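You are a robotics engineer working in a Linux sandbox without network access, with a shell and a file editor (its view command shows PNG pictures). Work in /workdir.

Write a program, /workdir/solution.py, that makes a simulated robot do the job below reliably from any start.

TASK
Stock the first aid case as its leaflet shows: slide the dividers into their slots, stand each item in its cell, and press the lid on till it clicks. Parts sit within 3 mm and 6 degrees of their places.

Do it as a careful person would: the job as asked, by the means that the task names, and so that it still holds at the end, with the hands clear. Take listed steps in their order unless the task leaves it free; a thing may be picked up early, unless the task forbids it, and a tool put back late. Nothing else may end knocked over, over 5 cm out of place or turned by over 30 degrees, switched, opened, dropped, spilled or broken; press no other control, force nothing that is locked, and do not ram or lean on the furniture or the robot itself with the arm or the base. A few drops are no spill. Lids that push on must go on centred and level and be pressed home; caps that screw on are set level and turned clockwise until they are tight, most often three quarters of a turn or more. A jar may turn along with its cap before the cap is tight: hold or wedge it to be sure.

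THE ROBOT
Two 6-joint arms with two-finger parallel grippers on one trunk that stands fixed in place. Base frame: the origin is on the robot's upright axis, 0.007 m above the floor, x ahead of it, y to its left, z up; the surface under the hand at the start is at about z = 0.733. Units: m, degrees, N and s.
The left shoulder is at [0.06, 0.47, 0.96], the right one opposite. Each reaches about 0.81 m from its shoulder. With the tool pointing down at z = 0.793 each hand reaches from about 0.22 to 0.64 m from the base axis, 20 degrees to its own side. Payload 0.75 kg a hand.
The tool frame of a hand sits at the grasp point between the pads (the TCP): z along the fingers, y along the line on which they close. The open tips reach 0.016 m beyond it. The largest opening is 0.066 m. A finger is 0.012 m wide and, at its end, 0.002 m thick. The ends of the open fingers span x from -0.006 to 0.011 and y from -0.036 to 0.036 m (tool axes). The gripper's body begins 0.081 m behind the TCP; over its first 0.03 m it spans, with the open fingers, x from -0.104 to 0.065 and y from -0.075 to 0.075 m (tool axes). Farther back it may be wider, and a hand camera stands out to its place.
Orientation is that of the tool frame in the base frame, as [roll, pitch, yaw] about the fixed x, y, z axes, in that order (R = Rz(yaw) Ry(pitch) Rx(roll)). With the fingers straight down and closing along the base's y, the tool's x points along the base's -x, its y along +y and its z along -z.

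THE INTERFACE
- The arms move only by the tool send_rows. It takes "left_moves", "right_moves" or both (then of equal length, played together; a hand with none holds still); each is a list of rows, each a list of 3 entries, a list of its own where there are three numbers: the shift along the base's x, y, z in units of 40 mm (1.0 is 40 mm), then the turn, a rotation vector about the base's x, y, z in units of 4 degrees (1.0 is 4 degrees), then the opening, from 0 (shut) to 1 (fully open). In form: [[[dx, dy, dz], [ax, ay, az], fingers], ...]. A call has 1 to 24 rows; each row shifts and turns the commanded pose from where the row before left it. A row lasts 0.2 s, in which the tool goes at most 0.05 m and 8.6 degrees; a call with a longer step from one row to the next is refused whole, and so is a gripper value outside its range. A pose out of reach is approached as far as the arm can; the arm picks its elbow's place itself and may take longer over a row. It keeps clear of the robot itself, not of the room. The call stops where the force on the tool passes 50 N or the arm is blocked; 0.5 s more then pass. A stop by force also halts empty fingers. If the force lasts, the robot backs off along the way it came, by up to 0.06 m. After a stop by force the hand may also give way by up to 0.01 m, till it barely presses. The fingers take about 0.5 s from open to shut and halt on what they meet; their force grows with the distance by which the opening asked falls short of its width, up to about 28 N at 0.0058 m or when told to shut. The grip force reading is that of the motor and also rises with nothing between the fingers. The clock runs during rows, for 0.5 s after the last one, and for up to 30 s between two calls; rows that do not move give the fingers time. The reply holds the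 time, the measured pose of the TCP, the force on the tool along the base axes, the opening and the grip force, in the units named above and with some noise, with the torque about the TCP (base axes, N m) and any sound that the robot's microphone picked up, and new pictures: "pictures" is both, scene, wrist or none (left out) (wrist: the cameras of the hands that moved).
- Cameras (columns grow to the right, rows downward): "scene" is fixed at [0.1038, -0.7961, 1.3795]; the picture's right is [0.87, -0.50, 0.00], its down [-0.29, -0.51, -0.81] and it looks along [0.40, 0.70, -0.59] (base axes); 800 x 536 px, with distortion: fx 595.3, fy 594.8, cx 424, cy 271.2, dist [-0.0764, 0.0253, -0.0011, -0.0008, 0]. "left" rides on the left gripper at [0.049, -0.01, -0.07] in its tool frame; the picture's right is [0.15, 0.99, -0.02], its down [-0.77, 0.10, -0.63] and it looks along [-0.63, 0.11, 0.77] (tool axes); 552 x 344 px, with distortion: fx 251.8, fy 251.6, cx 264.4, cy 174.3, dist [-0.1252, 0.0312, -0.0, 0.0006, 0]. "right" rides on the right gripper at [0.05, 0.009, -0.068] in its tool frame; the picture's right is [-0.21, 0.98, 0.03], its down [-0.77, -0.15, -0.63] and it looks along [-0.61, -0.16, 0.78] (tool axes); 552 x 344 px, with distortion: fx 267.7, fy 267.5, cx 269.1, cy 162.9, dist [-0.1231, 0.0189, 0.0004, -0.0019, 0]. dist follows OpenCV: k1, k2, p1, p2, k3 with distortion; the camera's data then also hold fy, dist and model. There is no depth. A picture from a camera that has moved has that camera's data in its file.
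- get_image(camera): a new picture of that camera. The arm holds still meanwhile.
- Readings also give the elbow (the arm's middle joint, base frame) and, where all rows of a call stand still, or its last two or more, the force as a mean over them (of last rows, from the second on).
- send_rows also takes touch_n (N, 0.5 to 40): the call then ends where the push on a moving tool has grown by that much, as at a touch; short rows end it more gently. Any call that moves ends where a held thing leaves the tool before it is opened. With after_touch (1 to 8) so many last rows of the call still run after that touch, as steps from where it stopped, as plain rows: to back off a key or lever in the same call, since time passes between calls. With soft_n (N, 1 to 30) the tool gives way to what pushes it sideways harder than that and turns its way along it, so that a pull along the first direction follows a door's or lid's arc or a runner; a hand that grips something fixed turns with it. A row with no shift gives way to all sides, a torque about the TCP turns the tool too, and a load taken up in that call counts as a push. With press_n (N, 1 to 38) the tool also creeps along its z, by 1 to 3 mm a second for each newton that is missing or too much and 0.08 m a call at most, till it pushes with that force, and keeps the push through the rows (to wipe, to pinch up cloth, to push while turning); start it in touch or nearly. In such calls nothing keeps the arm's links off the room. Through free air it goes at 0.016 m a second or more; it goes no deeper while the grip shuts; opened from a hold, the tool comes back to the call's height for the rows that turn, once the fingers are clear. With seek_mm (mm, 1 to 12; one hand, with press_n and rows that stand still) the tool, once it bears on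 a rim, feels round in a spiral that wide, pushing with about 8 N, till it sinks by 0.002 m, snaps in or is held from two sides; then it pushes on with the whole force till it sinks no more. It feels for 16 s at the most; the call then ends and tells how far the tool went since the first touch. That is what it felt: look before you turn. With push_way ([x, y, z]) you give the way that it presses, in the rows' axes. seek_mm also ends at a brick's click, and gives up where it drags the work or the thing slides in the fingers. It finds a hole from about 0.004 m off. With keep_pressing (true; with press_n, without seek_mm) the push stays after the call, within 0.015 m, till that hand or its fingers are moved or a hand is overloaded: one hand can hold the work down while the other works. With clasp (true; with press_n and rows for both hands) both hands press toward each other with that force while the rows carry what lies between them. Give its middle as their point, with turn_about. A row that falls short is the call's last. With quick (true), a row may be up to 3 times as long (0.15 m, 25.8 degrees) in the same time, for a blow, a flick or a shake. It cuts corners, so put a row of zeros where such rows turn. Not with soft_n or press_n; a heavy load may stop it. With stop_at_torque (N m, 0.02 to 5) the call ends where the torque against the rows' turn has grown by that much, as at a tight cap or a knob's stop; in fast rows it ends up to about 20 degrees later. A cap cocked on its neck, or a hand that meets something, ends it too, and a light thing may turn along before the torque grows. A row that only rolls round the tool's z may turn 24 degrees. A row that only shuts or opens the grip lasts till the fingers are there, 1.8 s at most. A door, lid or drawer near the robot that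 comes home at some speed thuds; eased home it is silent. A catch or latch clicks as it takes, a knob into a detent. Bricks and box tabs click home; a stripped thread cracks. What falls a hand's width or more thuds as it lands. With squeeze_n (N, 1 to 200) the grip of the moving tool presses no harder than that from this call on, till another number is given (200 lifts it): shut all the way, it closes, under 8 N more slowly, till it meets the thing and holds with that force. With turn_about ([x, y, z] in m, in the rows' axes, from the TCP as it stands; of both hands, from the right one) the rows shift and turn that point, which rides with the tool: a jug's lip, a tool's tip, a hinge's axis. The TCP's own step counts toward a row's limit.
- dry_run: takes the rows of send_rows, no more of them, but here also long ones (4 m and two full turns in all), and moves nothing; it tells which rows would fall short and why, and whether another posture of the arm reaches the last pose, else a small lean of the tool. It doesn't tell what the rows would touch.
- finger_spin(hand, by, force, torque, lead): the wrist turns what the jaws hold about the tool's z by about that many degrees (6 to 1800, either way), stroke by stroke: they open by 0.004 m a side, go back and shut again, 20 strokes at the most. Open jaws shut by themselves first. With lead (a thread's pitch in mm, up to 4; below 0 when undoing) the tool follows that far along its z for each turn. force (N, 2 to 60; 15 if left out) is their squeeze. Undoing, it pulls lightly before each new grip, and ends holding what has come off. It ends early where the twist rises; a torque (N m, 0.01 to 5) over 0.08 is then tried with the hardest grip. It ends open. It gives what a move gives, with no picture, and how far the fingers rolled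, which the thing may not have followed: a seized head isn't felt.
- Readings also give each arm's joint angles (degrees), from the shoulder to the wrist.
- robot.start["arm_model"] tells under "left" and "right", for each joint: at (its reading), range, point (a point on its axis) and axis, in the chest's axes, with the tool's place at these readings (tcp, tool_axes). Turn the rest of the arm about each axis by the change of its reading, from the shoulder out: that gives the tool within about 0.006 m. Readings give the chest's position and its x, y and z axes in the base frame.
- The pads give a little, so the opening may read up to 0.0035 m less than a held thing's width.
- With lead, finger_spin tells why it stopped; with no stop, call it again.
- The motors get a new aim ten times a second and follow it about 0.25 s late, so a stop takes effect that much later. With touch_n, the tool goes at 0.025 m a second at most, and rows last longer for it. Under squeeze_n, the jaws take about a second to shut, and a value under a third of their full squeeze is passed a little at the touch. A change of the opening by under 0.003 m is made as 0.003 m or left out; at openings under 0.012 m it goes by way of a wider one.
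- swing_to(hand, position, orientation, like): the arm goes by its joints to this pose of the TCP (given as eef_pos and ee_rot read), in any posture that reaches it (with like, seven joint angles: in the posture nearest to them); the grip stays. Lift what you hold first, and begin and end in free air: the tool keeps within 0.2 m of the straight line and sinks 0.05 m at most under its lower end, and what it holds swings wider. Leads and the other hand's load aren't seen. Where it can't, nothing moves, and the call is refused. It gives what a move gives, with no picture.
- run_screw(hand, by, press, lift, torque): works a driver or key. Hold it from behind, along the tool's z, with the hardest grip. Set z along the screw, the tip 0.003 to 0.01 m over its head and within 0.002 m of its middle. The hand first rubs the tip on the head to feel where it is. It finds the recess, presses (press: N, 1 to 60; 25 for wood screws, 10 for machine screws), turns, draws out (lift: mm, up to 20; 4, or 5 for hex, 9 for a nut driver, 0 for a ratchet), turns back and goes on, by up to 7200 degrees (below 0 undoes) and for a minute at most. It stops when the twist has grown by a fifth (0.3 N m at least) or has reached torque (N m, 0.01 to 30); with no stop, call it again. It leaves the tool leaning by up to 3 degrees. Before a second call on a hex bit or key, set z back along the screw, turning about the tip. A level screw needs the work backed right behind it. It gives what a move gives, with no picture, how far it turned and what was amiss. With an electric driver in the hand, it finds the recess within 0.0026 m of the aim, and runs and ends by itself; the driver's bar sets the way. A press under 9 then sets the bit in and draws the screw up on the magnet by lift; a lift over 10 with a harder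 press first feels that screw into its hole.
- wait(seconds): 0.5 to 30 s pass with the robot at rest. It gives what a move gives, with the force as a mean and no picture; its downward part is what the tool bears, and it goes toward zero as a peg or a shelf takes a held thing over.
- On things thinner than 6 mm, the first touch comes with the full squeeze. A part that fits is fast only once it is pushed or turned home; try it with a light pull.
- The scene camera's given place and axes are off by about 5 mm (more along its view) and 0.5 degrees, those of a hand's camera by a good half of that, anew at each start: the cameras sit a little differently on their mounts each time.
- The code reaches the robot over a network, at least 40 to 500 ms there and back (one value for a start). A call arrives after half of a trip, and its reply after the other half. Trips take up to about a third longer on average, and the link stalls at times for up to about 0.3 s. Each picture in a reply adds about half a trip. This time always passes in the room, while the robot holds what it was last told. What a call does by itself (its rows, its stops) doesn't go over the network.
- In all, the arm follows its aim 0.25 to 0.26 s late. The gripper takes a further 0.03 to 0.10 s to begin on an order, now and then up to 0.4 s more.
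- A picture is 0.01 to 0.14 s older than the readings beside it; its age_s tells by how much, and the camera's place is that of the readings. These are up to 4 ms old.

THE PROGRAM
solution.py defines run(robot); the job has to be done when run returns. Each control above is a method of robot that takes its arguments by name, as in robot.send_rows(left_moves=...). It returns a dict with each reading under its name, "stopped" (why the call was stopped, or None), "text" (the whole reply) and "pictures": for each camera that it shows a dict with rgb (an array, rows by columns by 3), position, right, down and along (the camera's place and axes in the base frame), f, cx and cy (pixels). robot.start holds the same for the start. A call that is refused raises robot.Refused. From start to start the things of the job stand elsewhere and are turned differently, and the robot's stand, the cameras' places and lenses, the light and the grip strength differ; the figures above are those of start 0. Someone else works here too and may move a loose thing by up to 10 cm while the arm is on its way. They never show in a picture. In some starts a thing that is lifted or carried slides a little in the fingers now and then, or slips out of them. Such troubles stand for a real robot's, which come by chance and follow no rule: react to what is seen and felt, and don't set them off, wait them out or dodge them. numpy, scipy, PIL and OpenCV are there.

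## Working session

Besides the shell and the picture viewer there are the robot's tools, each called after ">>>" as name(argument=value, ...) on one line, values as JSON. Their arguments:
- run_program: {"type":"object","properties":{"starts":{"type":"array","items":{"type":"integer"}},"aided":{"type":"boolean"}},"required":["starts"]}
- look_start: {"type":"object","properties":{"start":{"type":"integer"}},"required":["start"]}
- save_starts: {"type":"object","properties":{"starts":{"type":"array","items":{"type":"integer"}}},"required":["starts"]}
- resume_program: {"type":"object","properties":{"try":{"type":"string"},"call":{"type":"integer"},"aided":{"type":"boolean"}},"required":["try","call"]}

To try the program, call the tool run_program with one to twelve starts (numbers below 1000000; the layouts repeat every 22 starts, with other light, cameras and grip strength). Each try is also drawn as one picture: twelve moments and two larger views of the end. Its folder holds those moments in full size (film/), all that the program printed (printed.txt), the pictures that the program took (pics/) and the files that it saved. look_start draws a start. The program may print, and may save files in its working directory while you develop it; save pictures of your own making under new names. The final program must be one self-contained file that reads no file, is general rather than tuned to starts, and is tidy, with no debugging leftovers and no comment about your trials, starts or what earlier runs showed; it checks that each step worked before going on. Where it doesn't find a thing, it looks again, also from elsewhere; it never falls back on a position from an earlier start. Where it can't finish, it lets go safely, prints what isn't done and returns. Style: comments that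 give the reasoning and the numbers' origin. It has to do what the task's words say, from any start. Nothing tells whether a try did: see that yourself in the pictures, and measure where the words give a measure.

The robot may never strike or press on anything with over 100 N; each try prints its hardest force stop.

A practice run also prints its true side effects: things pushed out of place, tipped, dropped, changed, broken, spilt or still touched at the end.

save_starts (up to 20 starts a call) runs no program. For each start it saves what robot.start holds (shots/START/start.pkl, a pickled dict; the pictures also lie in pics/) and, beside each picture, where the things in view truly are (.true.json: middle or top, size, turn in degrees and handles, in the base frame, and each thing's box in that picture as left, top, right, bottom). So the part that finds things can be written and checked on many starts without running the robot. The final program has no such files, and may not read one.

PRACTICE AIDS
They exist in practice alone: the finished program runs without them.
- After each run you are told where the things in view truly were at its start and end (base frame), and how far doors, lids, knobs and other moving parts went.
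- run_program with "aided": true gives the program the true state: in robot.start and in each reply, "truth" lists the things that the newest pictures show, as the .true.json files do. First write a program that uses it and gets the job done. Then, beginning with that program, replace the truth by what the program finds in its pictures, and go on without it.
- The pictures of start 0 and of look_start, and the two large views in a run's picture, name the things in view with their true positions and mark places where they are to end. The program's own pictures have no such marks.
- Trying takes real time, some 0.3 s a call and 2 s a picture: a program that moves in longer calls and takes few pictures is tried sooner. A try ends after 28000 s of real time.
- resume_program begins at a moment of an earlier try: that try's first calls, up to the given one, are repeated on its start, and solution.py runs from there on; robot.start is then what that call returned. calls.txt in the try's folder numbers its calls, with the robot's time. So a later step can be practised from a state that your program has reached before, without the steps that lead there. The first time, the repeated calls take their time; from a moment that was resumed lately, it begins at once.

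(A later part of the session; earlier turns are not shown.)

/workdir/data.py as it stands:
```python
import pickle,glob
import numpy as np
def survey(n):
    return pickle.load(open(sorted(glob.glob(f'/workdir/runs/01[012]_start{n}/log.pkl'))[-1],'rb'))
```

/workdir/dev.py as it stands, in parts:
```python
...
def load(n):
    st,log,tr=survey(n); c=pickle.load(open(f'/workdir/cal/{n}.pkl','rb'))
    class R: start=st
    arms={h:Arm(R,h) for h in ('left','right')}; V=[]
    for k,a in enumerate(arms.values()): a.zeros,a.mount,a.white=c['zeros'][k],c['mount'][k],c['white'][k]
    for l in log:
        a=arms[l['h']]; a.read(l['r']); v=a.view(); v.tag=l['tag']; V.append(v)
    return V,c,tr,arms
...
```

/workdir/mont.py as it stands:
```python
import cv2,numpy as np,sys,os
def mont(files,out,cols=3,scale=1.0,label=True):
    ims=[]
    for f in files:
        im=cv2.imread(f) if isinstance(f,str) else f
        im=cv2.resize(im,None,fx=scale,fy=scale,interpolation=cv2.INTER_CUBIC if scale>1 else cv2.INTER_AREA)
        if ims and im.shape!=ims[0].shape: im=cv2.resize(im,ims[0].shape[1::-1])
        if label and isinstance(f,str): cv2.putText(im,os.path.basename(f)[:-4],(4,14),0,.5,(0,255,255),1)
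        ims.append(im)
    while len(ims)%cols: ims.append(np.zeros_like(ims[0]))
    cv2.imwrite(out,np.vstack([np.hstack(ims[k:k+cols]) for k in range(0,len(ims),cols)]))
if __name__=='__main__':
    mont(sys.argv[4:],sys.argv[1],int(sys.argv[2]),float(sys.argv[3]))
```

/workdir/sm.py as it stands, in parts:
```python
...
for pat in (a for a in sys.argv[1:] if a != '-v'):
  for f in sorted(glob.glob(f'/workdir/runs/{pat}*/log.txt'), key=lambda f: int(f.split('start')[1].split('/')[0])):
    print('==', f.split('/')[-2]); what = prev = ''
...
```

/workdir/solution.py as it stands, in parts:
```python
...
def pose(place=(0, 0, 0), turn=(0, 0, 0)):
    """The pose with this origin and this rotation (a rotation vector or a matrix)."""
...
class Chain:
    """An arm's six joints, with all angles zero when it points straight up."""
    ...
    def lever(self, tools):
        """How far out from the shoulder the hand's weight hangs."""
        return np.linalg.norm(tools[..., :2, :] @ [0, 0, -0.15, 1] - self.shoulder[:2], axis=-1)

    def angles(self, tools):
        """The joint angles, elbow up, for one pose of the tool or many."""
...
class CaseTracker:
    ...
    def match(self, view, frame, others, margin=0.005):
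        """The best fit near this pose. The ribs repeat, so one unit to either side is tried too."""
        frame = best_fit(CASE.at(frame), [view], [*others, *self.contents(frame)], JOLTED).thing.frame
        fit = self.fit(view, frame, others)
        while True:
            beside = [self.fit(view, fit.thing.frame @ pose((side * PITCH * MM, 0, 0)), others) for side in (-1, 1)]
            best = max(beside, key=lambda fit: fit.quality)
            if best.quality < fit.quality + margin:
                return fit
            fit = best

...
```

```bash
cd /workdir && cat tail_dev.py | head -120; cat jt.py; grep -n "station\|slide \|now" runs/054_start176/log.txt | cut -c1-200
```

```text
# ---- development only ----
import os, pickle, time, traceback
np.set_printoptions(precision=1, suppress=True, linewidth=220)
class Dev:
    calls = 0; shots = 0; log = None; truth = {}; t = 0; pics = 0; fits = []
def note(*a):
    Dev.log = Dev.log or open('log.txt', 'w')
    print('%3d' % Dev.calls, *a, file=Dev.log, flush=True)
def brief(F):
    return '(%.1f %.1f %.1f y%.1f t%.1f)' % (*F[:3, 3] / MM, yaw_of(F) / DEG, tilt_of(F) / DEG)
def mmdeg(step):
    return step / spread(MM, DEG)
def overlay(view, things, others=()):
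    im = cv2.resize(view.raw[..., ::-1].copy(), None, fx=1.5, fy=1.5, interpolation=cv2.INTER_CUBIC)
    for t in things:
        o = Outline(view, t, [x for x in [*things, *others] if x is not t])
        for u in (o.pixels if o.count else []): cv2.circle(im, tuple(np.round((u + .5) * 1.5 - .5).astype(int).tolist()), 1, (0, 255, 0) if t.colour in ('orange', 'red', 'pink') else (0, 0, 255), -1)
    return im
def show(tag, fit, save=True):
    note('   fit', tag, brief(fit.thing.frame), 's%.2f c%.2f n%d' % (fit.support, fit.colouring, fit.count))
    for v in fit.views:
        if not hasattr(v, 'png'): v.png = cv2.imencode('.png', v.raw)[1]
    Dev.fits.append(dict(call=Dev.calls, tag=tag, name=fit.thing.name, frame=fit.thing.frame, guess=fit.guess, support=fit.support, others=[(t.name, t.frame) for t in fit.others], truth=Dev.truth,
        views=[dict(png=v.png, side=v.arm.side, white=v.arm.white, mount=v.arm.mount, tool=v.tool, gap=v.gap, focal=v.focal, centre=v.centre, distortion=v.distortion) for v in fit.views]))
    if save:
        for v in fit.views[-2:]:
            Dev.shots += 1; cv2.imwrite('d%03d_%03d_%s.jpg' % (Dev.calls, Dev.shots, tag.split()[0]), overlay(v, [fit.thing], fit.others))
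def show_all(views, things):
    for v in views:
        Dev.shots += 1; cv2.imwrite('d%03d_%03d_all.jpg' % (Dev.calls, Dev.shots), overlay(v, things))
class Saver(pickle.Pickler):
    def persistent_id(self, o):
        if isinstance(o, Tap): return 'robot'
        if isinstance(o, type) and globals().get(o.__name__) is o: return o.__name__
        return SHARED.get(id(o))
SHARED = {id(getattr(p, k) if k else p): (i, k) for i, p in enumerate([CASE, DIVIDER, LID, *ITEMS, ITEMS[6].squeezed]) for k in ('', 'solids', 'grips', 'widths', 'drawbacks')}
SAME = lambda part: part
def checkpoint(job):
    Dev.job = job
    note('CHECKPOINT', len(job.empty_seats), 'cpu %.0f' % time.process_time())
    Saver(open('state%d.pkl' % Dev.calls, 'wb')).dump(job)
    if len(job.empty_seats) <= STOP_AT: raise Stuck('stop')
FORCE = int(open('/workdir/force.txt').read())
STOP_AT = int(open('/workdir/stop_at.txt').read())
def restore(job, robot):
    if robot.start['t'] < .5: return job
    import glob
    for folder, call in (l.split() for l in open('/workdir/resume.txt')):
        class Loader(pickle.Unpickler):
            def persistent_load(self, k):
                if k == 'robot': return robot
                if isinstance(k, str): return globals()[k]
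                p = [CASE, DIVIDER, LID, *ITEMS, ITEMS[6].squeezed][k[0]]
                return getattr(p, k[1]) if k[1] else p
        old = Loader(open(f'/workdir/runs/{folder}/state{call}.pkl', 'rb')).load()
        if all(np.linalg.norm(a.reading[:3, 3] - b.reading[:3, 3]) < .004 for a, b in zip(old.arms, job.arms)):
            Dev.calls = int(call); note('restored', folder, call); return old
    raise RuntimeError('no state')
def truth_report():
    T = Dev.truth; c = [t for t in T if t['name'] == 'first aid case']
    if not c: return
    F = upright(*c[0]['centre'][:2], c[0]['foot_top_z'][0], c[0]['yaw'] * DEG); s = ''
    for t in T:
        p = carry(inverse(F), t['centre']) / MM
        if t is not c[0] and abs(p[0]) < 135 and abs(p[1]) < 75: s += ' %s%s/%s' % (t['name'][:3], p.round().astype(int), t.get('tilt'))
    note('   truth', brief(F), s)
def compare(thing, seen):
    T = Dev.truth; c = [t for t in T if t['name'] == 'first aid case']
    mine = carry(inverse(seen), thing.middle) / MM; rel = inverse(seen) @ thing.frame
    if not c: return
    F = upright(*c[0]['centre'][:2], c[0]['foot_top_z'][0], c[0]['yaw'] * DEG)
    if abs(wrap(yaw_of(F) - yaw_of(seen))) > 2: F = F @ upright(0, 0, 0, np.pi)
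    t = min((t for t in T if t is not c[0]), key=lambda t: np.linalg.norm(carry(inverse(F), t['centre']) / MM - mine), default=None)
    if t: note('   truth', t['name'], carry(inverse(F), t['centre']) / MM, 'tilt', t.get('tilt'), 'yaw %.0f' % wrap(t.get('yaw', 0) - yaw_of(F) / DEG, 180), 'mine', mine, 'tilt %.1f yaw %.1f' % (tilt_of(rel) / DEG, wrap(yaw_of(rel) / DEG, 180)))
class Tap:
    def __init__(self, robot):
        self.robot, self.start, self.Refused, self.replies = robot, robot.start, robot.Refused, []
    def __getattr__(self, name):
        def call(**k):
            r = getattr(self.robot, name)(**k); Dev.calls += 1
            c = dict(r); c['pictures'] = {n: {**p, 'rgb': cv2.imencode('.png', np.asarray(p['rgb']))[1]} for n, p in (r.get('pictures') or {}).items()}
            self.replies.append((name, k, c))
            if r.get('stopped'): note('STOPPED', r['stopped'])
            extra = [l for l in r.get('text', '').split('\n') if not l.startswith(('t:', 'left', 'right', 'chest', 'truth', 'stops so far', 'stopped in'))]
            if extra: note('TEXT', ' / '.join(extra)[:300])
            if 'truth' in r and r['truth']: Dev.truth = r['truth']
            return r
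        return call
def final_errors(tap):
    """true offsets from the seats at the end; the case's yaw is refined by the dividers"""
    seats = Dev.job.seats; T = tap.get_image(camera='scene').get('truth')
    if not T or not seats: return
    c = [t for t in T if t['name'] == 'first aid case'][0]
    def errors(F):
        out = []
        for t in T:
            same = [s for s in seats if s.name in t['name'] and t is not c]
            if same: out.append((t['name'], min(((carry(inverse(F), t['centre']) - s.middle) / MM for s in same), key=np.linalg.norm), t))
        return out
    F = min((upright(*c['centre'][:2], c['foot_top_z'][0], (c['yaw'] + d + h) * DEG) for d in np.linspace(-.5, .5, 11) for h in (0, 180)), key=lambda F: sum(min(e @ e, 9) * (1 if 'divider' in n else .1) for n, e, _ in errors(F)))
    note('FINAL', ' '.join('%s%s' % (n[:3], (e[:2].round(1).tolist() if abs(e[2]) < 1.5 else e.round(1).tolist())) + ('y%.0f' % y if 'box' in n and abs(y := wrap(t.get('yaw', 0) - c['yaw'], 180)) > 2 else '') + ('t%s' % t['tilt'] if t.get('tilt') else '') for n, e, t in errors(F) if np.linalg.norm(e) > 1.8 or (t.get('tilt') or 0) > 3 or 'box' in n and abs(wrap(t.get('yaw', 0) - c['yaw'], 180)) > 2).replace(', ', ','))
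plain_run = run
def run(robot):
    tap = Tap(robot)
    try:
        plain_run(tap)
        if type(robot).__name__ != 'Replay': final_errors(tap)
    except Exception:
        note(traceback.format_exc()); print(traceback.format_exc()[-600:])
    if type(robot).__name__ != 'Replay':
        pickle.dump((robot.start, tap.replies), open('replies.pkl', 'wb')); pickle.dump(Dev.fits, open('fits.pkl', 'wb'))
    print('calls', Dev.calls, 'cpu %.0f' % time.process_time())
"""jt.py FOLDER from to: per call the rows' sum, the joints and force"""
import sys,pickle,numpy as np
st,R=pickle.load(open(f'/workdir/runs/{sys.argv[1]}/replies.pkl','rb'))
for i,(n,k,r) in list(enumerate(R,1))[int(sys.argv[2])-1:int(sys.argv[3])]:
    s='left' if 'left_moves' in k else 'right'; rows=k.get(s+'_moves',[])
    print(i,s[0],'%.1f'%r['t'],len(rows),(np.sum([x[0] for x in rows],0)*40).round().astype(int),(np.array(r[s+'_eef_pos'])*1000).round().astype(int),np.round(r[s+'_joint angles']).astype(int),np.round(r[s+'_force']).astype(int),round(r[s+'_finger_gap']*1000,1),r.get('heard') or '')
59: 27 station (415.1 9.9 731.3 y-37.8 t0.0) room [30.  22.5 19.  18.  19.5 24.2 28.5]
60: 27 slide left (487.1 9.9 731.3 y-85.8 t0.0) (415.1 9.9 731.3 y-37.8 t0.0) grip [-110.4    0.    34.2] cost 0.9
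88: 43    now (415.1 9.5 731.6 y-37.8 t0.0)
417:263 STOPPED stopped in row 5 (left hand): the held thing left the tool; the commanded pose is now the measured one
800:439 STOPPED stopped in row 5 (right hand): the force on the tool passed its limit at 50 N (the readings are from after the stop); the commanded pose is now the measured one
804:442 STOPPED stopped in row 3 (right hand): the force on the tool passed its limit at 50 N (the readings are from after the stop); the commanded pose is now the measured one
972:505 station (400.4 4.6 732.3 y50.9 t0.0) room [28.5 36.  45.6 58.5 70.8 87.  94.  79.4 64.6 52.4 42.  33.  26.2]
997:521 station (400.1 -54.2 732.1 y2.7 t0.0) room [30.  27.2 25.5 25.5 28.5 31.8 37.5]
1078:538 STOPPED stopped in row 5 (right hand): the force on the tool passed its limit at 50 N (the readings are from after the stop); the commanded pose is now the measured one
1082:541 STOPPED stopped in row 5 (right hand): the force on the tool passed its limit at 50 N (the readings are from after the stop); the commanded pose is now the measured one
1168:553 station (399.6 4.4 732.0 y45.1 t0.0) room [28.5 36.  45.6 58.5 72.2 88.5 91.6 76.5 61.6 49.1 39.  31.5]
1191:567 station (399.3 4.2 732.1 y50.9 t0.0) room [28.5 36.  45.6 57.  70.8 87.  93.2 78.  63.2 52.5 40.5 31.5 26.6]
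```

```bash
cd /workdir && python3 jt.py 054_start176 433 446; echo; python3 jt.py 054_start176 594 607; sed -n '972,1000p' runs/054_start176/log.txt | tr -s ' ' | cut -c1-160
```

```text
433 r 1064.6 1 [0 0 0] [ 525 -298  819] [ 22  32   0  93  -5  44 -67] [-1  0  4] 14.8 
434 r 1066.5 6 [ 8  3 66] [ 525 -298  860] [ 22  28   0  90  -5  50 -68] [  4   1 -12] 14.8 
435 r 1070.7 17 [-179  257   36] [352 -39 915] [ 56  28   0  80  -1  61 -85] [-3 -3 -2] 14.8 
436 r 1074.5 14 [ 57  55 -10] [410  16 902] [ 55  46   0  49  -2  72 -86] [1 2 0] 14.8 
437 r 1076.0 3 [ 0  1 -3] [410  16 896] [ 55  47   0  49  -2  72 -87] [-2 -2 -3] 14.8 
438 r 1077.6 5 [  1   1 -22] [410  18 877] [ 55  47   0  52  -2  68 -87] [ 0  0 -1] 14.8 
439 r 1079.6 5 [-7  1 11] [404  10 846] [ 55  47   0  59  -3  62 -85] [ 0 -1  2] 14.4 
440 r 1080.4 1 [0 0 0] [404  10 845] [ 55  46   0  60  -3  61 -85] [10 13  3] 14.4 
441 r 1082.9 9 [ 7  8 64] [407  14 884] [ 55  45   0  56  -2  66 -86] [  2   2 -12] 14.4 
442 r 1084.0 24 [ -99 -488  144] [406  11 877] [ 55  45   0  57  -2  65 -86] [0 1 0] 14.4 
443 r 1084.9 1 [0 0 0] [406  11 877] [ 55  45   0  57  -2  65 -86] [ 1  0 -1] 14.4 
444 r 1088.3 14 [-12 -19  56] [393  -8 912] [ 55  36   0  67  -3  62 -86] [ 7 12 -8] 14.4 
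445 r 1090.7 9 [-16 -23  28] [378 -30 943] [ 55  27   0  76  -3  59 -85] [11 15 -6] 14.4 
446 r 1095.0 18 [ 149 -269 -101] [ 524 -297  864] [ 23  26   0  93  -8  47 -64] [0 0 0] 13.3 

594 r 1452.9 6 [ 8  2 66] [ 536 -305  864] [ 18  27   0  92   3  47 104] [  4   1 -12] 15.9 
595 r 1457.8 20 [-187  317   34] [357  13 918] [57 36  0 64  4 67 94] [ 0 -1 -1] 15.9 
596 r 1461.2 12 [ 59  -2 -10] [416   9 906] [52 46  0 49  6 73 89] [-2 -3 -2] 15.9 
597 r 1462.7 3 [2 3 2] [418  11 904] [52 47  0 47  6 74 89] [-11 -14  -6] 15.9 
598 r 1464.5 6 [ -2  -1 -28] [417  10 877] [52 48  0 51  6 70 88] [ 1  1 -3] 15.9 
599 r 1465.9 4 [11  3 -8] [426  12 868] [50 53  0 42  7 76 88] [-14 -18  -6] 15.9 
600 r 1467.6 5 [ -2  -1 -15] [425  12 854] [50 54  0 44  7 74 88] [ -8 -11  -4] 15.9 
601 r 1469.6 7 [0 0 0] [425  12 856] [51 54  0 43  7 75 88] [-1 -1 -2] 15.9 
602 r 1471.1 4 [-4  2 23] [418  12 844] [51 54  0 46  7 73 88] [ 27  35 -10] 15.5 
603 r 1473.2 7 [ -3  -2 -11] [416  11 848] [52 49  0 55  6 64 88] [14 18 -6] 15.9 
604 r 1474.6 4 [  3  -1 -22] [416  11 845] [52 49  0 54  6 64 88] [-11 -14   0] 15.9 
605 r 1476.7 7 [ -7  -9 -21] [417  11 843] [52 49  0 54  6 64 88] [ 6  7 12] 15.9 
606 r 1478.3 5 [ -1  -3 -12] [418  12 843] [52 50  0 54  6 64 88] [-4 -5 15] 15.9 snap
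607 r 1480.1 6 [ 8 13 43] [418  12 842] [52 50  0 54  6 64 88] [ 7  9 -4] 15.9 
505 station (400.4 4.6 732.3 y50.9 t0.0) room [28.5 36. 45.6 58.5 70.8 87. 94. 79.4 64.6 52.4 42. 33. 26.2]
505 take alcohol wipe box right (525.1 -39.0 738.0 y140.5 t0.2) cost 0.6 tip [ 0. 0. 48.] axis [ -8.7 -25.8 -96.2]
506 fit before (526.0 -38.7 738.9 y-39.5 t0.1) s0.83 c0.98 n104
506 shift [ 0.9 0.3 0.9 0.3 -0.2 -0. ]
508 fit before (525.7 -38.6 738.2 y-39.5 t0.3) s0.81 c0.98 n107
508 shift [-0.3 0.1 -0.7 0.2 0.2 0.1]
509 feel [0. 0.2 0.5 0.3 0.1 0. ]
511 gap 46.6 5.1
513 lower [ 0.9 0.9 3.9 0.5 -0.3 -0.1]
514 settle [ 1.9 0.2 4.1 0.1 -0.4 -0. ]
515 settle [ 1.2 -0.1 3.8 -0. -0.1 -0. ]
516 settle [ 0.7 -0.4 3.3 0.2 -0.1 -0.1]
517 settle [ 1.1 0.5 4.1 0.1 -0.4 0.1]
517 weight 0.15
520 fit case (412.8 5.8 733.3 y-39.1 t0.8) s0.70 c0.94 n224
520 surprise 2.3
520 fit after (112.6 35.9 6.1 y179.4 t0.3) s0.90 c0.98 n98
520 SEAT alcohol wipe box [ 0. 0.9 0.1 -0.2 -0.2 -0.6] s0.90 c0.98
520 truth case divider [100.5 35.4 28. ] tilt 0 yaw 0 mine [112.5 36. 36.1] tilt 0.3 yaw -0.6
521 fit case (411.9 5.6 733.3 y-39.2 t0.3) s0.61 c0.94 n193
521 surprise 2.5
521 fit after (112.7 36.1 5.5 y179.3 t0.5) s0.89 c0.96 n179
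521 SEAT alcohol wipe box [-0. 1.2 -0.5 -0.2 -0.4 -0.7] s0.89 c0.96
521 truth case divider [100.5 35.4 28. ] tilt 0 yaw 0 mine [112.5 36.3 35.5] tilt 0.5 yaw -0.7
521 CHECKPOINT 1 cpu 123
521 station (400.1 -54.2 732.1 y2.7 t0.0) room [30. 27.2 25.5 25.5 28.5 31.8 37.5]
523 fit case (411.7 3.6 732.6 y-38.9 t0.2) s0.73 c0.92 n304
523 surprise 1.3
523 fit after (99.3 -36.0 6.1 y-18.4 t0.8) s0.76 c0.90 n29
```

```bash
cd /workdir && cat dev.py | head -40; cat > t_lever.py <<'EOF'
"""t_lever.py RUNS: lever at the lid's placement against the dips seen"""
import sys, glob, re, pickle, numpy as np
import solution as S
rows=[]
for pat in sys.argv[1:]:
  for f in sorted(glob.glob(f'runs/{pat}*/log.txt')):
    L=[re.sub(r'\s+',' ',l.strip()).replace('[ ','[') for l in open(f)]
    idx=[i for i,l in enumerate(L) if re.match(r'\d+ take lid',l)]
    if not idx: continue
    try: st,R=pickle.load(open(f.replace('log.txt','replies.pkl'),'rb'))
    except Exception: continue
    if st['t']>.5: continue
    for i in idx:
        side=L[i].split()[3]; ch=S.Chain(st,side)
        feels=[]
        for l in L[i+1:]:
            if 'CHECKPOINT' in l: break
            if ' fit near' in l: feels=[]; near=int(l.split()[0])
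            m=re.match(r'(\d+) feel \[(.*)\]',l)
            if m: feels.append((int(m[1]),float(m[2].split()[2])))
        if not feels: continue
        r=R[feels[0][0]-1][2]
        T=S.pose(r[side+'_eef_pos'],S.Rotation.from_euler('xyz',r[side+'_ee_rot'],degrees=True).as_matrix())
        F=max(np.linalg.norm(R[c-1][2][side+'_force']) for c,_ in feels)
        rows.append((ch.lever(T),f.split('/')[1],side[0],np.round(ch.angles(T)/S.DEG).astype(int)[[1,2,4]],[z for _,z in feels],round(F)))
for r in sorted(rows,key=lambda r:r[0]): print('%.3f'%r[0],*r[1:])
EOF
python3 t_lever.py 04 05 2>&1 | tail -60
```

```text
import glob,time,pickle,sys
for _f in sorted(glob.glob('/workdir/src/*.py')): exec(compile(open(_f).read(),_f,'exec'))
from data import survey
from mont import mont
np.set_printoptions(precision=2,suppress=True,linewidth=200)
def draw(view,things,others=(),scale=1,col=(0,0,255)):
    im=cv2.resize(view.raw[...,::-1].copy(),None,fx=scale,fy=scale,interpolation=cv2.INTER_CUBIC)
    for t in things:
        o=Outline(view,t,[x for x in list(things)+list(others) if x is not t])
        if o.count:
            for u in o.pixels: cv2.circle(im,tuple(np.round((u+.5)*scale-.5).astype(int).tolist()),int(scale>2),col,-1)
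    return im
def camframe(p): return pose(p['position'],Rotation.from_matrix(np.array([p['right'],p['down'],p['along']]).T).as_matrix())
def load(n):
    st,log,tr=survey(n); c=pickle.load(open(f'/workdir/cal/{n}.pkl','rb'))
    class R: start=st
    arms={h:Arm(R,h) for h in ('left','right')}; V=[]
    for k,a in enumerate(arms.values()): a.zeros,a.mount,a.white=c['zeros'][k],c['mount'][k],c['white'][k]
    for l in log:
        a=arms[l['h']]; a.read(l['r']); v=a.view(); v.tag=l['tag']; V.append(v)
    return V,c,tr,arms
def shape_terms(o,thing,variants,h):
    """pixels per unit of each parameter"""
    P=carry(inverse(thing.frame),o.points); A,B=thing.edge_ends[:,0],thing.edge_ends[:,1]
    t=np.clip(((P[:,None]-A)*(B-A)).sum(2)/((B-A)**2).sum(1),0,1); k=np.linalg.norm(A+t[...,None]*(B-A)-P[:,None],axis=2).argmin(1); t=t[np.arange(len(P)),k]
    idx=[];off=0
    for so in thing.solids:
        idx.append(off+np.abs(so.edge_ends[:,:,None]-so.corners).sum(3).argmin(2)); off+=len(so.corners)
    idx=np.concatenate(idx)[k]; out=[]
    for w in variants:
        d=(w.corners-thing.corners)/h; out.append((((d[idx[:,0]]*(1-t[:,None])+d[idx[:,1]]*t[:,None])@thing.frame[:3,:3].T)*o.terms[:,:3]).sum(1))
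    return np.array(out).T
def fit_shape(maker,p,inst,rounds=(4,3,2,2),fixed=(),prior=3.):
    """inst: list of [frame,views,others,freedom]; last fitted frames are returned"""
    keys=[k for k in p if k not in fixed]; p=dict(p); cur=[i[0] for i in inst]; am=[np.zeros(i[3].shape[1]) for i in inst]
    for R in rounds:
        th=maker(**p); var=[maker(**{**p,k:p[k]+.05}) for k in keys]; N=np.eye(len(keys))/prior**2; b=np.zeros(len(keys)); sup=[]; back=[]
        for j,(F,views,others,fr) in enumerate(inst):
            t=th.at(nudged(F,fr@am[j])); os=[o for v in views if (o:=Outline(v,t,others)).count]
            if not os: back.append(None); continue
0.526 047_start164 r [47 63 46] [-0.2, 1.3, -0.8, 0.7, 4.4, 5.2] 21
0.527 051_start179 r [48 61 52] [0.8, 0.7, 1.0, 1.9, 2.6, 4.2] 18
0.529 053_start195 r [49 61 51] [0.7, 1.2, -0.8, 1.2, 1.8, 3.2] 18
0.532 053_start187 r [48 59 52] [-0.2, -0.2, 0.2, 1.0, 1.8, 3.5] 19
0.533 053_start193 r [49 61 47] [1.1, 0.7, -0.0, 0.4, 1.1, 3.8] 16
0.533 046_start148 r [50 60 51] [-0.6, -1.0, 0.4, 0.7, 5.3, 7.5] 17
0.533 046_start142 r [48 60 46] [-0.8, -0.8, 0.9, -0.4, 5.9, 6.4] 25
0.534 048_start172 r [48 59 49] [0.3, 1.0, 1.9, 0.3, 2.9, 5.4] 11
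0.534 053_start191 r [48 59 48] [0.9, -0.0, 0.2, -0.7, 3.2, 5.6] 20
0.536 054_start198 r [50 56 60] [1.7, 1.5, 2.6, 2.1, 2.5, 3.7] 5
0.536 045_start91 r [50 57 56] [0.2, -3.3, 0.9, -1.2, 3.2, 5.5] 20
0.537 047_start165 r [49 58 53] [0.6, 0.9, -0.2, -0.0, 2.2, 4.4] 25
0.537 047_start150 r [49 58 49] [0.5, -0.7, 0.6, 0.0, 2.0, 4.4] 19
0.539 051_start209 r [50 55 59] [0.2, -1.6, 1.0, 2.0, 2.7, 4.4] 22
0.539 053_start194 r [49 57 50] [0.7, 0.7, -0.1, -0.2, 3.0, 4.4] 18
0.539 047_start162 r [50 62 36] [-0.1, -0.6, -1.3, -0.0, 1.8, 3.8] 15
0.543 053_start196 r [50 61 33] [-0.3, 0.2, -0.8, -1.4, 3.6, 5.7] 20
0.543 046_start138 r [51 54 57] [0.0, 1.0, 7.3, 0.2, 2.1, 3.4] 21
0.547 051_start180 r [51 54 51] [0.5, 0.1, 0.1, -0.6, 2.4, 4.4] 22
0.551 046_start132 r [54 49 64] [-0.6, -2.3, -0.9, -1.1, 1.8, 4.5] 19
0.551 045_start92 r [51 58 35] [-1.4, 0.1, -0.6, -1.4, 4.6, 5.8] 27
0.551 048_start174 r [51 56 42] [1.0, 0.9, 1.0, 0.1, 2.8, 4.4] 21
0.553 053_start192 r [54 53 51] [-1.4, -0.4, 0.7, 0.2, 3.2, 5.1] 23
0.553 048_start169 r [52 51 55] [1.1, 0.6, 0.4, -0.8, 2.1, 4.6] 20
0.554 048_start170 r [54 51 55] [0.0, 0.3, 1.6, -3.1, 3.2, 5.3] 25
0.556 047_start161 r [56 50 60] [1.7, 2.5, 1.6, -1.0, 2.7, 4.8] 22
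0.557 048_start173 r [56 44 71] [-0.1, -0.5, 0.5, -0.2, 1.6, 3.7] 25
0.559 048_start168 r [56 45 65] [0.9, -0.3, 0.9, 0.7, 2.2, 4.7] 23
0.560 049_start181 r [54 50 51] [2.2, -0.1, -0.3, -0.9, 2.3, 5.1] 22
0.560 047_start163 r [55 45 65] [1.8, 0.0, -0.4, -1.2, 2.0, 4.2] 20
0.562 053_start190 r [56 44 67] [1.7, -0.5, 0.7, 0.5, 8.0, 3.4] 22
0.563 051_start207 r [57 44 66] [-0.9, -3.2, -1.7, -0.4, 3.0, 5.6] 22
0.564 047_start160 r [57 44 64] [-0.0, -16.4, 1.6, -0.1, 2.3, 4.1] 43
0.566 048_start171 r [58 43 66] [0.2, 0.0, -0.7, -0.7, 2.6, 4.6] 21
0.567 054_start176 r [58 41 69] [2.6, -19.1] 15
0.568 054_start176 r [59 40 69] [1.0, -18.1] 17
0.569 054_start176 r [59 40 70] [-3.1, 1.6, -2.0, -10.5, 2.8, 3.6] 45
0.569 045_start93 r [58 46 55] [-1.4, -0.8, 0.2, 0.2, 8.8, 6.5] 24
0.575 046_start144 r [61 44 61] [0.5, -1.1, 0.7, -0.8, 5.2, 7.8] 23
0.576 045_start111 r [58 45 48] [1.1, 0.7, 1.2, 1.3, 5.8, 6.5] 25
0.577 054_start197 r [62 43 59] [-4.6, -1.9, -0.2, -0.6, 2.8, 5.2] 23
0.578 049_start175 r [62 44 58] [-5.9, -4.8, -1.2, -1.9, 2.4, 5.0] 25
0.580 054_start199 r [61 39 61] [-2.0, -1.4, -0.9, -1.2, 3.0, 4.1] 23
0.580 047_start166 r [62 39 65] [1.3, 0.2, -1.2, 0.1, 2.4, 5.7] 22
0.581 049_start189 r [64 43 57] [0.0, -0.7, 0.9, 0.3, 2.0, 4.9] 21
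0.581 049_start177 r [61 39 60] [0.7, -0.5, 0.0, 1.0, 4.7, 5.3] 24
0.584 045_start100 r [63 36 67] [0.8, -1.5, -0.3, -0.7, 1.8, 3.8] 24
0.584 046_start153 r [64 40 61] [0.3, -0.5, -0.1, -1.3, 2.4, 4.8] 24
0.585 049_start178 r [61 36 62] [-0.8, -0.3, -1.3, -0.5, 2.0, 4.4] 23
0.586 049_start188 r [65 37 65] [-0.9, -0.3, -0.7, -0.8, 1.6, 4.3] 22
0.587 046_start145 r [66 38 61] [-0.9, -0.6, -0.1, -1.3, 3.0, 4.9] 22
0.589 045_start90 r [63 31 66] [-1.5, 0.0, -3.9, 0.2, 2.0, 4.6] 32
0.590 048_start167 r [66 37 61] [-0.4, -1.5, 0.2, -1.2, 2.4, 5.5] 25
```

```bash
cd /workdir && cat tq.py
```

```text
"""tq.py FOLDER from to [side]: per call the joints, their error against the command, and the extra joint torques"""
import sys,pickle,numpy as np
import solution as S
def track(folder):
    st,R=pickle.load(open(f'/workdir/runs/{folder}/replies.pkl','rb'))
    ch={s:S.Chain(st,s) for s in('left','right')}
    P=lambda r,s:S.pose(r[s+'_eef_pos'],S.Rotation.from_euler('xyz',r[s+'_ee_rot'],degrees=True).as_matrix())
    C={s:P(st,s) for s in ch}; ok={s:True for s in ch}
    for i,(n,k,r) in enumerate(R,1):
        s='left' if 'left_moves' in k else 'right'; rows=k.get(s+'_moves',[])
        for d,w,_ in rows:
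            C[s]=S.pose(C[s][:3,3]+np.array(d)*.04,S.Rotation.from_rotvec(np.array(w)*4*S.DEG).as_matrix()@C[s][:3,:3])
        T=P(r,s)
        if r['stopped'] or 'out of reach' in r['text']: C[s]=T; ok[s]=False
        a=ch[s].angles(T); J=ch[s].forward(a)[1]
        yield i,s,rows,r,a,ch[s].angles(C[s])-a,J.T@np.r_[r[s+'_force'],r[s+'_torque']],ok[s],J,T
if __name__=='__main__':
  for i,s,rows,r,a,e,tau,ok,J,T in track(sys.argv[1]):
    if not int(sys.argv[2])<=i<=int(sys.argv[3]) or len(sys.argv)>4 and s[0]!=sys.argv[4]: continue
    print(i,s[0],len(rows),(np.sum([x[0] for x in rows],0)*40).round().astype(int),(a/S.DEG).round(1),'err',(e/S.DEG).round(1)[[0,1,2,4]],'tau',tau.round(1)[[0,1,2,4]],round(r[s+'_finger_gap']*1000,1),'STOP' if r['stopped'] else '')
```

```bash
cd /workdir && python3 tq.py 054_start176 433 446; echo; grep -n "take lid" runs/047_start160/log.txt | cut -c1-40; n=$(grep "take lid" runs/047_start160/log.txt | awk '{print $1}'); python3 tq.py 047_start160 $((n+8)) $((n+26)); echo;  n=$(grep "take lid" runs/048_start167/log.txt | awk '{print $1}'); python3 tq.py 048_start167 $((n+8)) $((n+24))
```

```text
433 r 1 [0 0 0] [ 21.8  42.9  81.4  -5.2  44.4 -67. ] err [ 0.  -0.4  2.2 -3.3] tau [ 0.2 -1.6 -0.5  0.3] 14.8 
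434 r 6 [ 8  3 66] [ 21.8  39.   79.3  -4.8  50.6 -67.5] err [ 0.  -3.2  1.7 -3.4] tau [-0.3  5.3  2.2 -0.4] 14.8 
435 r 17 [-179  257   36] [ 56.2  38.7  68.3  -1.   60.7 -84.9] err [ 0.1 -1.5  2.7 -3.5] tau [0.4 1.3 1.9 0.8] 14.8 
436 r 14 [ 57  55 -10] [ 54.8  57.2  38.2  -1.7  72.2 -86.2] err [ 0.2 -2.6  4.3 -4.2] tau [ 0.1  0.4 -0.2 -0.2] 14.8 
437 r 3 [ 0  1 -3] [ 54.7  57.9  38.   -1.4  72.1 -86.6] err [ 0.1 -3.1  4.8 -4.8] tau [0.  2.  1.7 0.8] 14.8 
438 r 5 [  1   1 -22] [ 54.7  58.6  40.4  -1.5  68.6 -86.5] err [ 0.1 -2.7  4.8 -4.9] tau [0.2 0.8 0.6 0.3] 14.8 
439 r 5 [-7  1 11] [ 55.4  58.1  47.6  -3.3  62.  -84.8] err [0. 0. 0. 0.] tau [-0.2 -0.7 -0.2  0.2] 14.4 STOP
440 r 1 [0 0 0] [ 55.4  57.7  48.5  -3.4  61.2 -84.8] err [-0.   0.4 -0.9  0.8] tau [-0.2 -3.2 -5.2 -3. ] 14.4 
441 r 9 [ 7  8 64] [ 54.9  56.   44.2  -1.9  66.4 -86.3] err [-0.1 -1.4 -2.1  0.9] tau [-0.1  6.5  3.2 -0.2] 14.4 
442 r 24 [ -99 -488  144] [ 54.9  55.8  45.8  -2.1  65.3 -86.3] err [0. 0. 0. 0.] tau [0.1 0.4 0.1 0. ] 14.4 STOP
443 r 1 [0 0 0] [ 54.9  55.8  45.8  -2.1  65.3 -86.3] err [ 0. -0.  0.  0.] tau [-0.6  0.5  0.2  0.1] 14.4 
444 r 14 [-12 -19  56] [ 55.   46.9  55.7  -2.6  61.8 -85.6] err [ 0.  -2.4  0.4 -0.1] tau [ 0.7  3.9 -0.8 -2.4] 14.4 
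445 r 9 [-16 -23  28] [ 55.2  38.2  64.9  -3.4  58.9 -84.6] err [ 0.  -2.3  0.7 -0.5] tau [ 0.   2.9 -2.7 -3. ] 14.4 
446 r 18 [ 149 -269 -101] [ 22.7  37.3  81.9  -7.8  47.2 -64.5] err [-0.7  0.8 -0.6  0.2] tau [-0.2  0.4  0.2  0.2] 13.3 

661:414 take lid right (473.6 -204.3 745
422 r 1 [0 0 0] [ 41.   50.2  67.2 -19.9  65.1 -40.6] err [ 0.5  0.1  1.7 -2.3] tau [-0.1 -2.1 -0.6  0.6] 16.1 
423 r 6 [ 5  4 67] [ 41.1  46.8  65.1 -18.9  70.2 -42.5] err [ 0.4 -2.8  1.1 -2. ] tau [ 0.1  5.8  2.2 -1.1] 16.1 
424 r 21 [-125  190   39] [  62.    43.4   59.6  -12.5   61.6 -106.6] err [ 0.2 -1.7  3.6 -4.8] tau [0.2 0.6 0.5 0.4] 16.1 
425 r 12 [ -1  56 -10] [  64.7   55.7   39.9  -12.6   68.7 -105.1] err [ 0.3 -2.6  5.2 -5.4] tau [-0.1  0.3  0.   0. ] 16.1 
426 r 3 [-1  1 20] [  64.7   55.8   40.6  -12.7   67.9 -104.7] err [ 0.3 -5.   5.5 -5.6] tau [ 0.8  2.7 -3.2 -4.3] 16.1 
427 r 5 [  0   0 -48] [  64.8   56.6   43.8  -13.1   64.2 -103.9] err [ 0.3 -2.2  4.4 -5.1] tau [-0.   0.3  0.2  0.2] 16.1 
428 r 5 [-5 -3 10] [  64.9   54.8   53.4  -15.3   55.  -100.9] err [ 0.8 -5.6  3.9 -4.8] tau [ 1.4  4.4 -6.2 -6.5] 15.9 
429 r 9 [ -1  -2 -24] [  65.3   53.1   53.6  -15.2   54.7 -100.5] err [ 0.3 -1.6  3.5 -4.5] tau [-0.4  0.8  0.9  0.4] 15.9 
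430 r 5 [  0   0 -10] [  65.4   53.7   54.2  -15.6   53.8 -100. ] err [ 0.3 -1.4  3.5 -4.8] tau [-0.1 -0.2  0.1  0.5] 15.9 
431 r 4 [7 5 4] [  64.9   54.9   52.2  -15.1   54.9 -101.4] err [ 0.2 -1.6  2.8 -4.9] tau [-0.7  3.9  6.9  4.2] 15.9 
432 r 5 [  3   4 -11] [  64.7   58.8   45.9  -13.7   59.8 -103.5] err [ 0.1 -1.6  3.1 -4.8] tau [-0.2  3.   5.9  4. ] 15.9 
433 r 4 [-4 -2 -6] [  64.8   58.7   46.5  -13.9   59.  -103.4] err [ 0.2 -1.7  4.2 -5. ] tau [-0.7 -3.2 -2.1 -0.2] 16.1 
434 r 3 [ 2 -3 -6] [  64.9   58.7   46.7  -14.2   58.8 -103.2] err [-0.1 -0.9  3.8 -4.5] tau [-0.2 -4.5 -1.6  0.5] 16.1 
435 r 8 [ -6 -10 -25] [  64.9   58.7   46.6  -14.2   59.  -103.3] err [-0.1  0.9  4.6 -3.8] tau [  0.9 -11.6  -7.3  -1.7] 16.1 
436 r 6 [ -4  -4 -15] [  65.    58.8   46.6  -14.4   58.9 -103.2] err [-0.   2.1  4.9 -3.7] tau [  0.  -15.4  -7.3   0. ] 16.1 
437 r 8 [ 9 19 63] [  65.    58.7   46.7  -14.3   58.9 -103.3] err [ 0.1 -2.9  3.4 -4.6] tau [ 0.5  3.3  0.1 -1.1] 16.1 
438 r 1 [0 0 0] [  65.    58.7   46.9  -14.4   58.7 -103.2] err [ 0.1 -2.8  3.2 -4.4] tau [ 0.1  1.6 -0.7 -1.1] 32.9 
439 r 7 [-2 -2 43] [  65.    56.5   43.2  -13.8   64.4 -104.6] err [ 0.2 -3.8  4.3 -4.7] tau [-0.1  3.5  1.2 -0.6] 32.9 
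440 r 24 [ -41 -447  114] [ 20.2   3.8  94.3  -0.9  95.2 -13.7] err [ 0.2 -0.8  1.6 -1.1] tau [ 0.1  0.3 -2.8 -2.2] 32.9 

466 r 1 [0 0 0] [21.5 71.5 38.7 57.  64.  88.7] err [-0.7  1.5 -1.6  1.1] tau [ 2.7 -0.6  2.4  3. ] 15.7 
467 r 1 [0 0 0] [21.5 71.6 38.5 57.  64.1 88.8] err [-0.7  1.4 -1.4  0.9] tau [ 2.6 -0.   2.6  3. ] 15.7 
468 r 6 [ 2  1 72] [21.5 67.5 38.3 54.8 66.4 92.8] err [-0.8 -1.4 -1.3  1.1] tau [-0.6  6.2  2.4 -1.3] 15.7 
469 r 8 [-20  -7  28] [21.5 60.2 45.6 54.3 66.5 92.9] err [-0.5 -1.6 -0.1  0.5] tau [-3.4  4.1 -1.6 -4.1] 15.7 
470 r 9 [-21  -9  29] [21.4 52.9 52.6 53.8 66.4 93.4] err [-0.6 -1.7  0.6  0.6] tau [-2.5  3.4 -1.9 -3.8] 15.7 
471 r 9 [-23 -11  28] [21.4 45.6 59.5 52.8 66.6 93.9] err [-0.6 -1.6  0.8  0.2] tau [-2.7  3.1 -1.9 -3.3] 15.7 
472 r 9 [-27 -12  24] [21.4 38.3 66.2 52.4 66.6 94.3] err [-0.6 -1.6  1.2  0.3] tau [-2.6  3.1 -1.6 -3.1] 15.7 
473 r 24 [-60  97 -16] [47.9 45.6 41.9  2.3 78.7  0.9] err [ 0.1 -0.9  1.5 -1.6] tau [0.  3.5 5.4 3.5] 15.7 
474 r 24 [-58  85  11] [ 70.3  46.1  53.7 -45.7  61.7 -97.2] err [ 0.1 -4.1  4.9 -4.1] tau [ 2.9  3.2 -2.2 -3.5] 15.7 
475 r 7 [  3   0 -89] [ 70.3  50.1  59.9 -50.7  55.7 -87.7] err [-0.1 -1.2  3.8 -3.7] tau [-0.5 -0.1  0.6  0.7] 15.7 
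476 r 13 [  0  59 -10] [ 72.   63.7  36.5 -46.   62.4 -96.1] err [-0.  -1.8  4.7 -3.8] tau [-0.  -0.4 -0.4 -0. ] 15.7 
477 r 3 [ 1 -1 -6] [ 72.   64.6  36.4 -46.4  62.2 -95.7] err [-0.1 -2.2  5.  -3.8] tau [-1.1  1.5  2.   1.5] 15.7 
478 r 5 [  0   0 -22] [ 72.   66.4  37.1 -47.6  60.7 -93. ] err [-0.1 -2.2  5.3 -4.1] tau [-0.4  0.4  0.4  0.4] 15.7 
479 r 5 [-3 -5 10] [ 72.   63.7  46.2 -52.7  55.2 -83.6] err [ 0.  -3.8  4.2 -3.4] tau [ 3.1  3.3 -2.3 -3.9] 15.7 
480 r 4 [  0  -3 -34] [ 72.   64.3  46.5 -53.1  54.4 -82.8] err [-0.  -1.3  3.8 -3.1] tau [ 0.5 -0.5 -0.5 -0.1] 15.7 
481 r 7 [0 0 0] [ 72.   64.   47.4 -53.7  53.9 -82. ] err [-0.  -0.9  2.9 -2.6] tau [ 0.1 -0.3 -0.3  0.1] 15.7 
482 r 4 [4 7 3] [ 71.9  65.7  44.2 -52.4  55.1 -84.8] err [-0.1 -1.3  2.9 -3.2] tau [-2.7  2.5  4.7  3.3] 15.7 Traceback (most recent call last):
  File "/workdir/tq.py", line 18, in <module>
    for i,s,rows,r,a,e,tau,ok,J,T in track(sys.argv[1]):
                                     ~~~~~^^^^^^^^^^^^^
  File "/workdir/tq.py", line 13, in track
    T=P(r,s)
  File "/workdir/tq.py", line 7, in <lambda>
    P=lambda r,s:S.pose(r[s+'_eef_pos'],S.Rotation.from_euler('xyz',r[s+'_ee_rot'],degrees=True).as_matrix())
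                        ~^^^^^^^^^^^^^^
KeyError: 'right_eef_pos'
Traceback (most recent call last):
  File "/workdir/tq.py", line 18, in <module>
    for i,s,rows,r,a,e,tau,ok,J,T in track(sys.argv[1]):
                                     ~~~~~^^^^^^^^^^^^^
  File "/workdir/tq.py", line 13, in track
    T=P(r,s)
  File "/workdir/tq.py", line 7, in <lambda>
    P=lambda r,s:S.pose(r[s+'_eef_pos'],S.Rotation.from_euler('xyz',r[s+'_ee_rot'],degrees=True).as_matrix())
                        ~^^^^^^^^^^^^^^
KeyError: 'right_eef_pos'
Traceback (most recent call last):
  File "/workdir/tq.py", line 18, in <module>
    for i,s,rows,r,a,e,tau,ok,J,T in track(sys.argv[1]):
                                     ~~~~~^^^^^^^^^^^^^
  File "/workdir/tq.py", line 13, in track
    T=P(r,s)
  File "/workdir/tq.py", line 7, in <lambda>
    P=lambda r,s:S.pose(r[s+'_eef_pos'],S.Rotation.from_euler('xyz',r[s+'_ee_rot'],degrees=True).as_matrix())
                        ~^^^^^^^^^^^^^^
KeyError: 'right_eef_pos'
```

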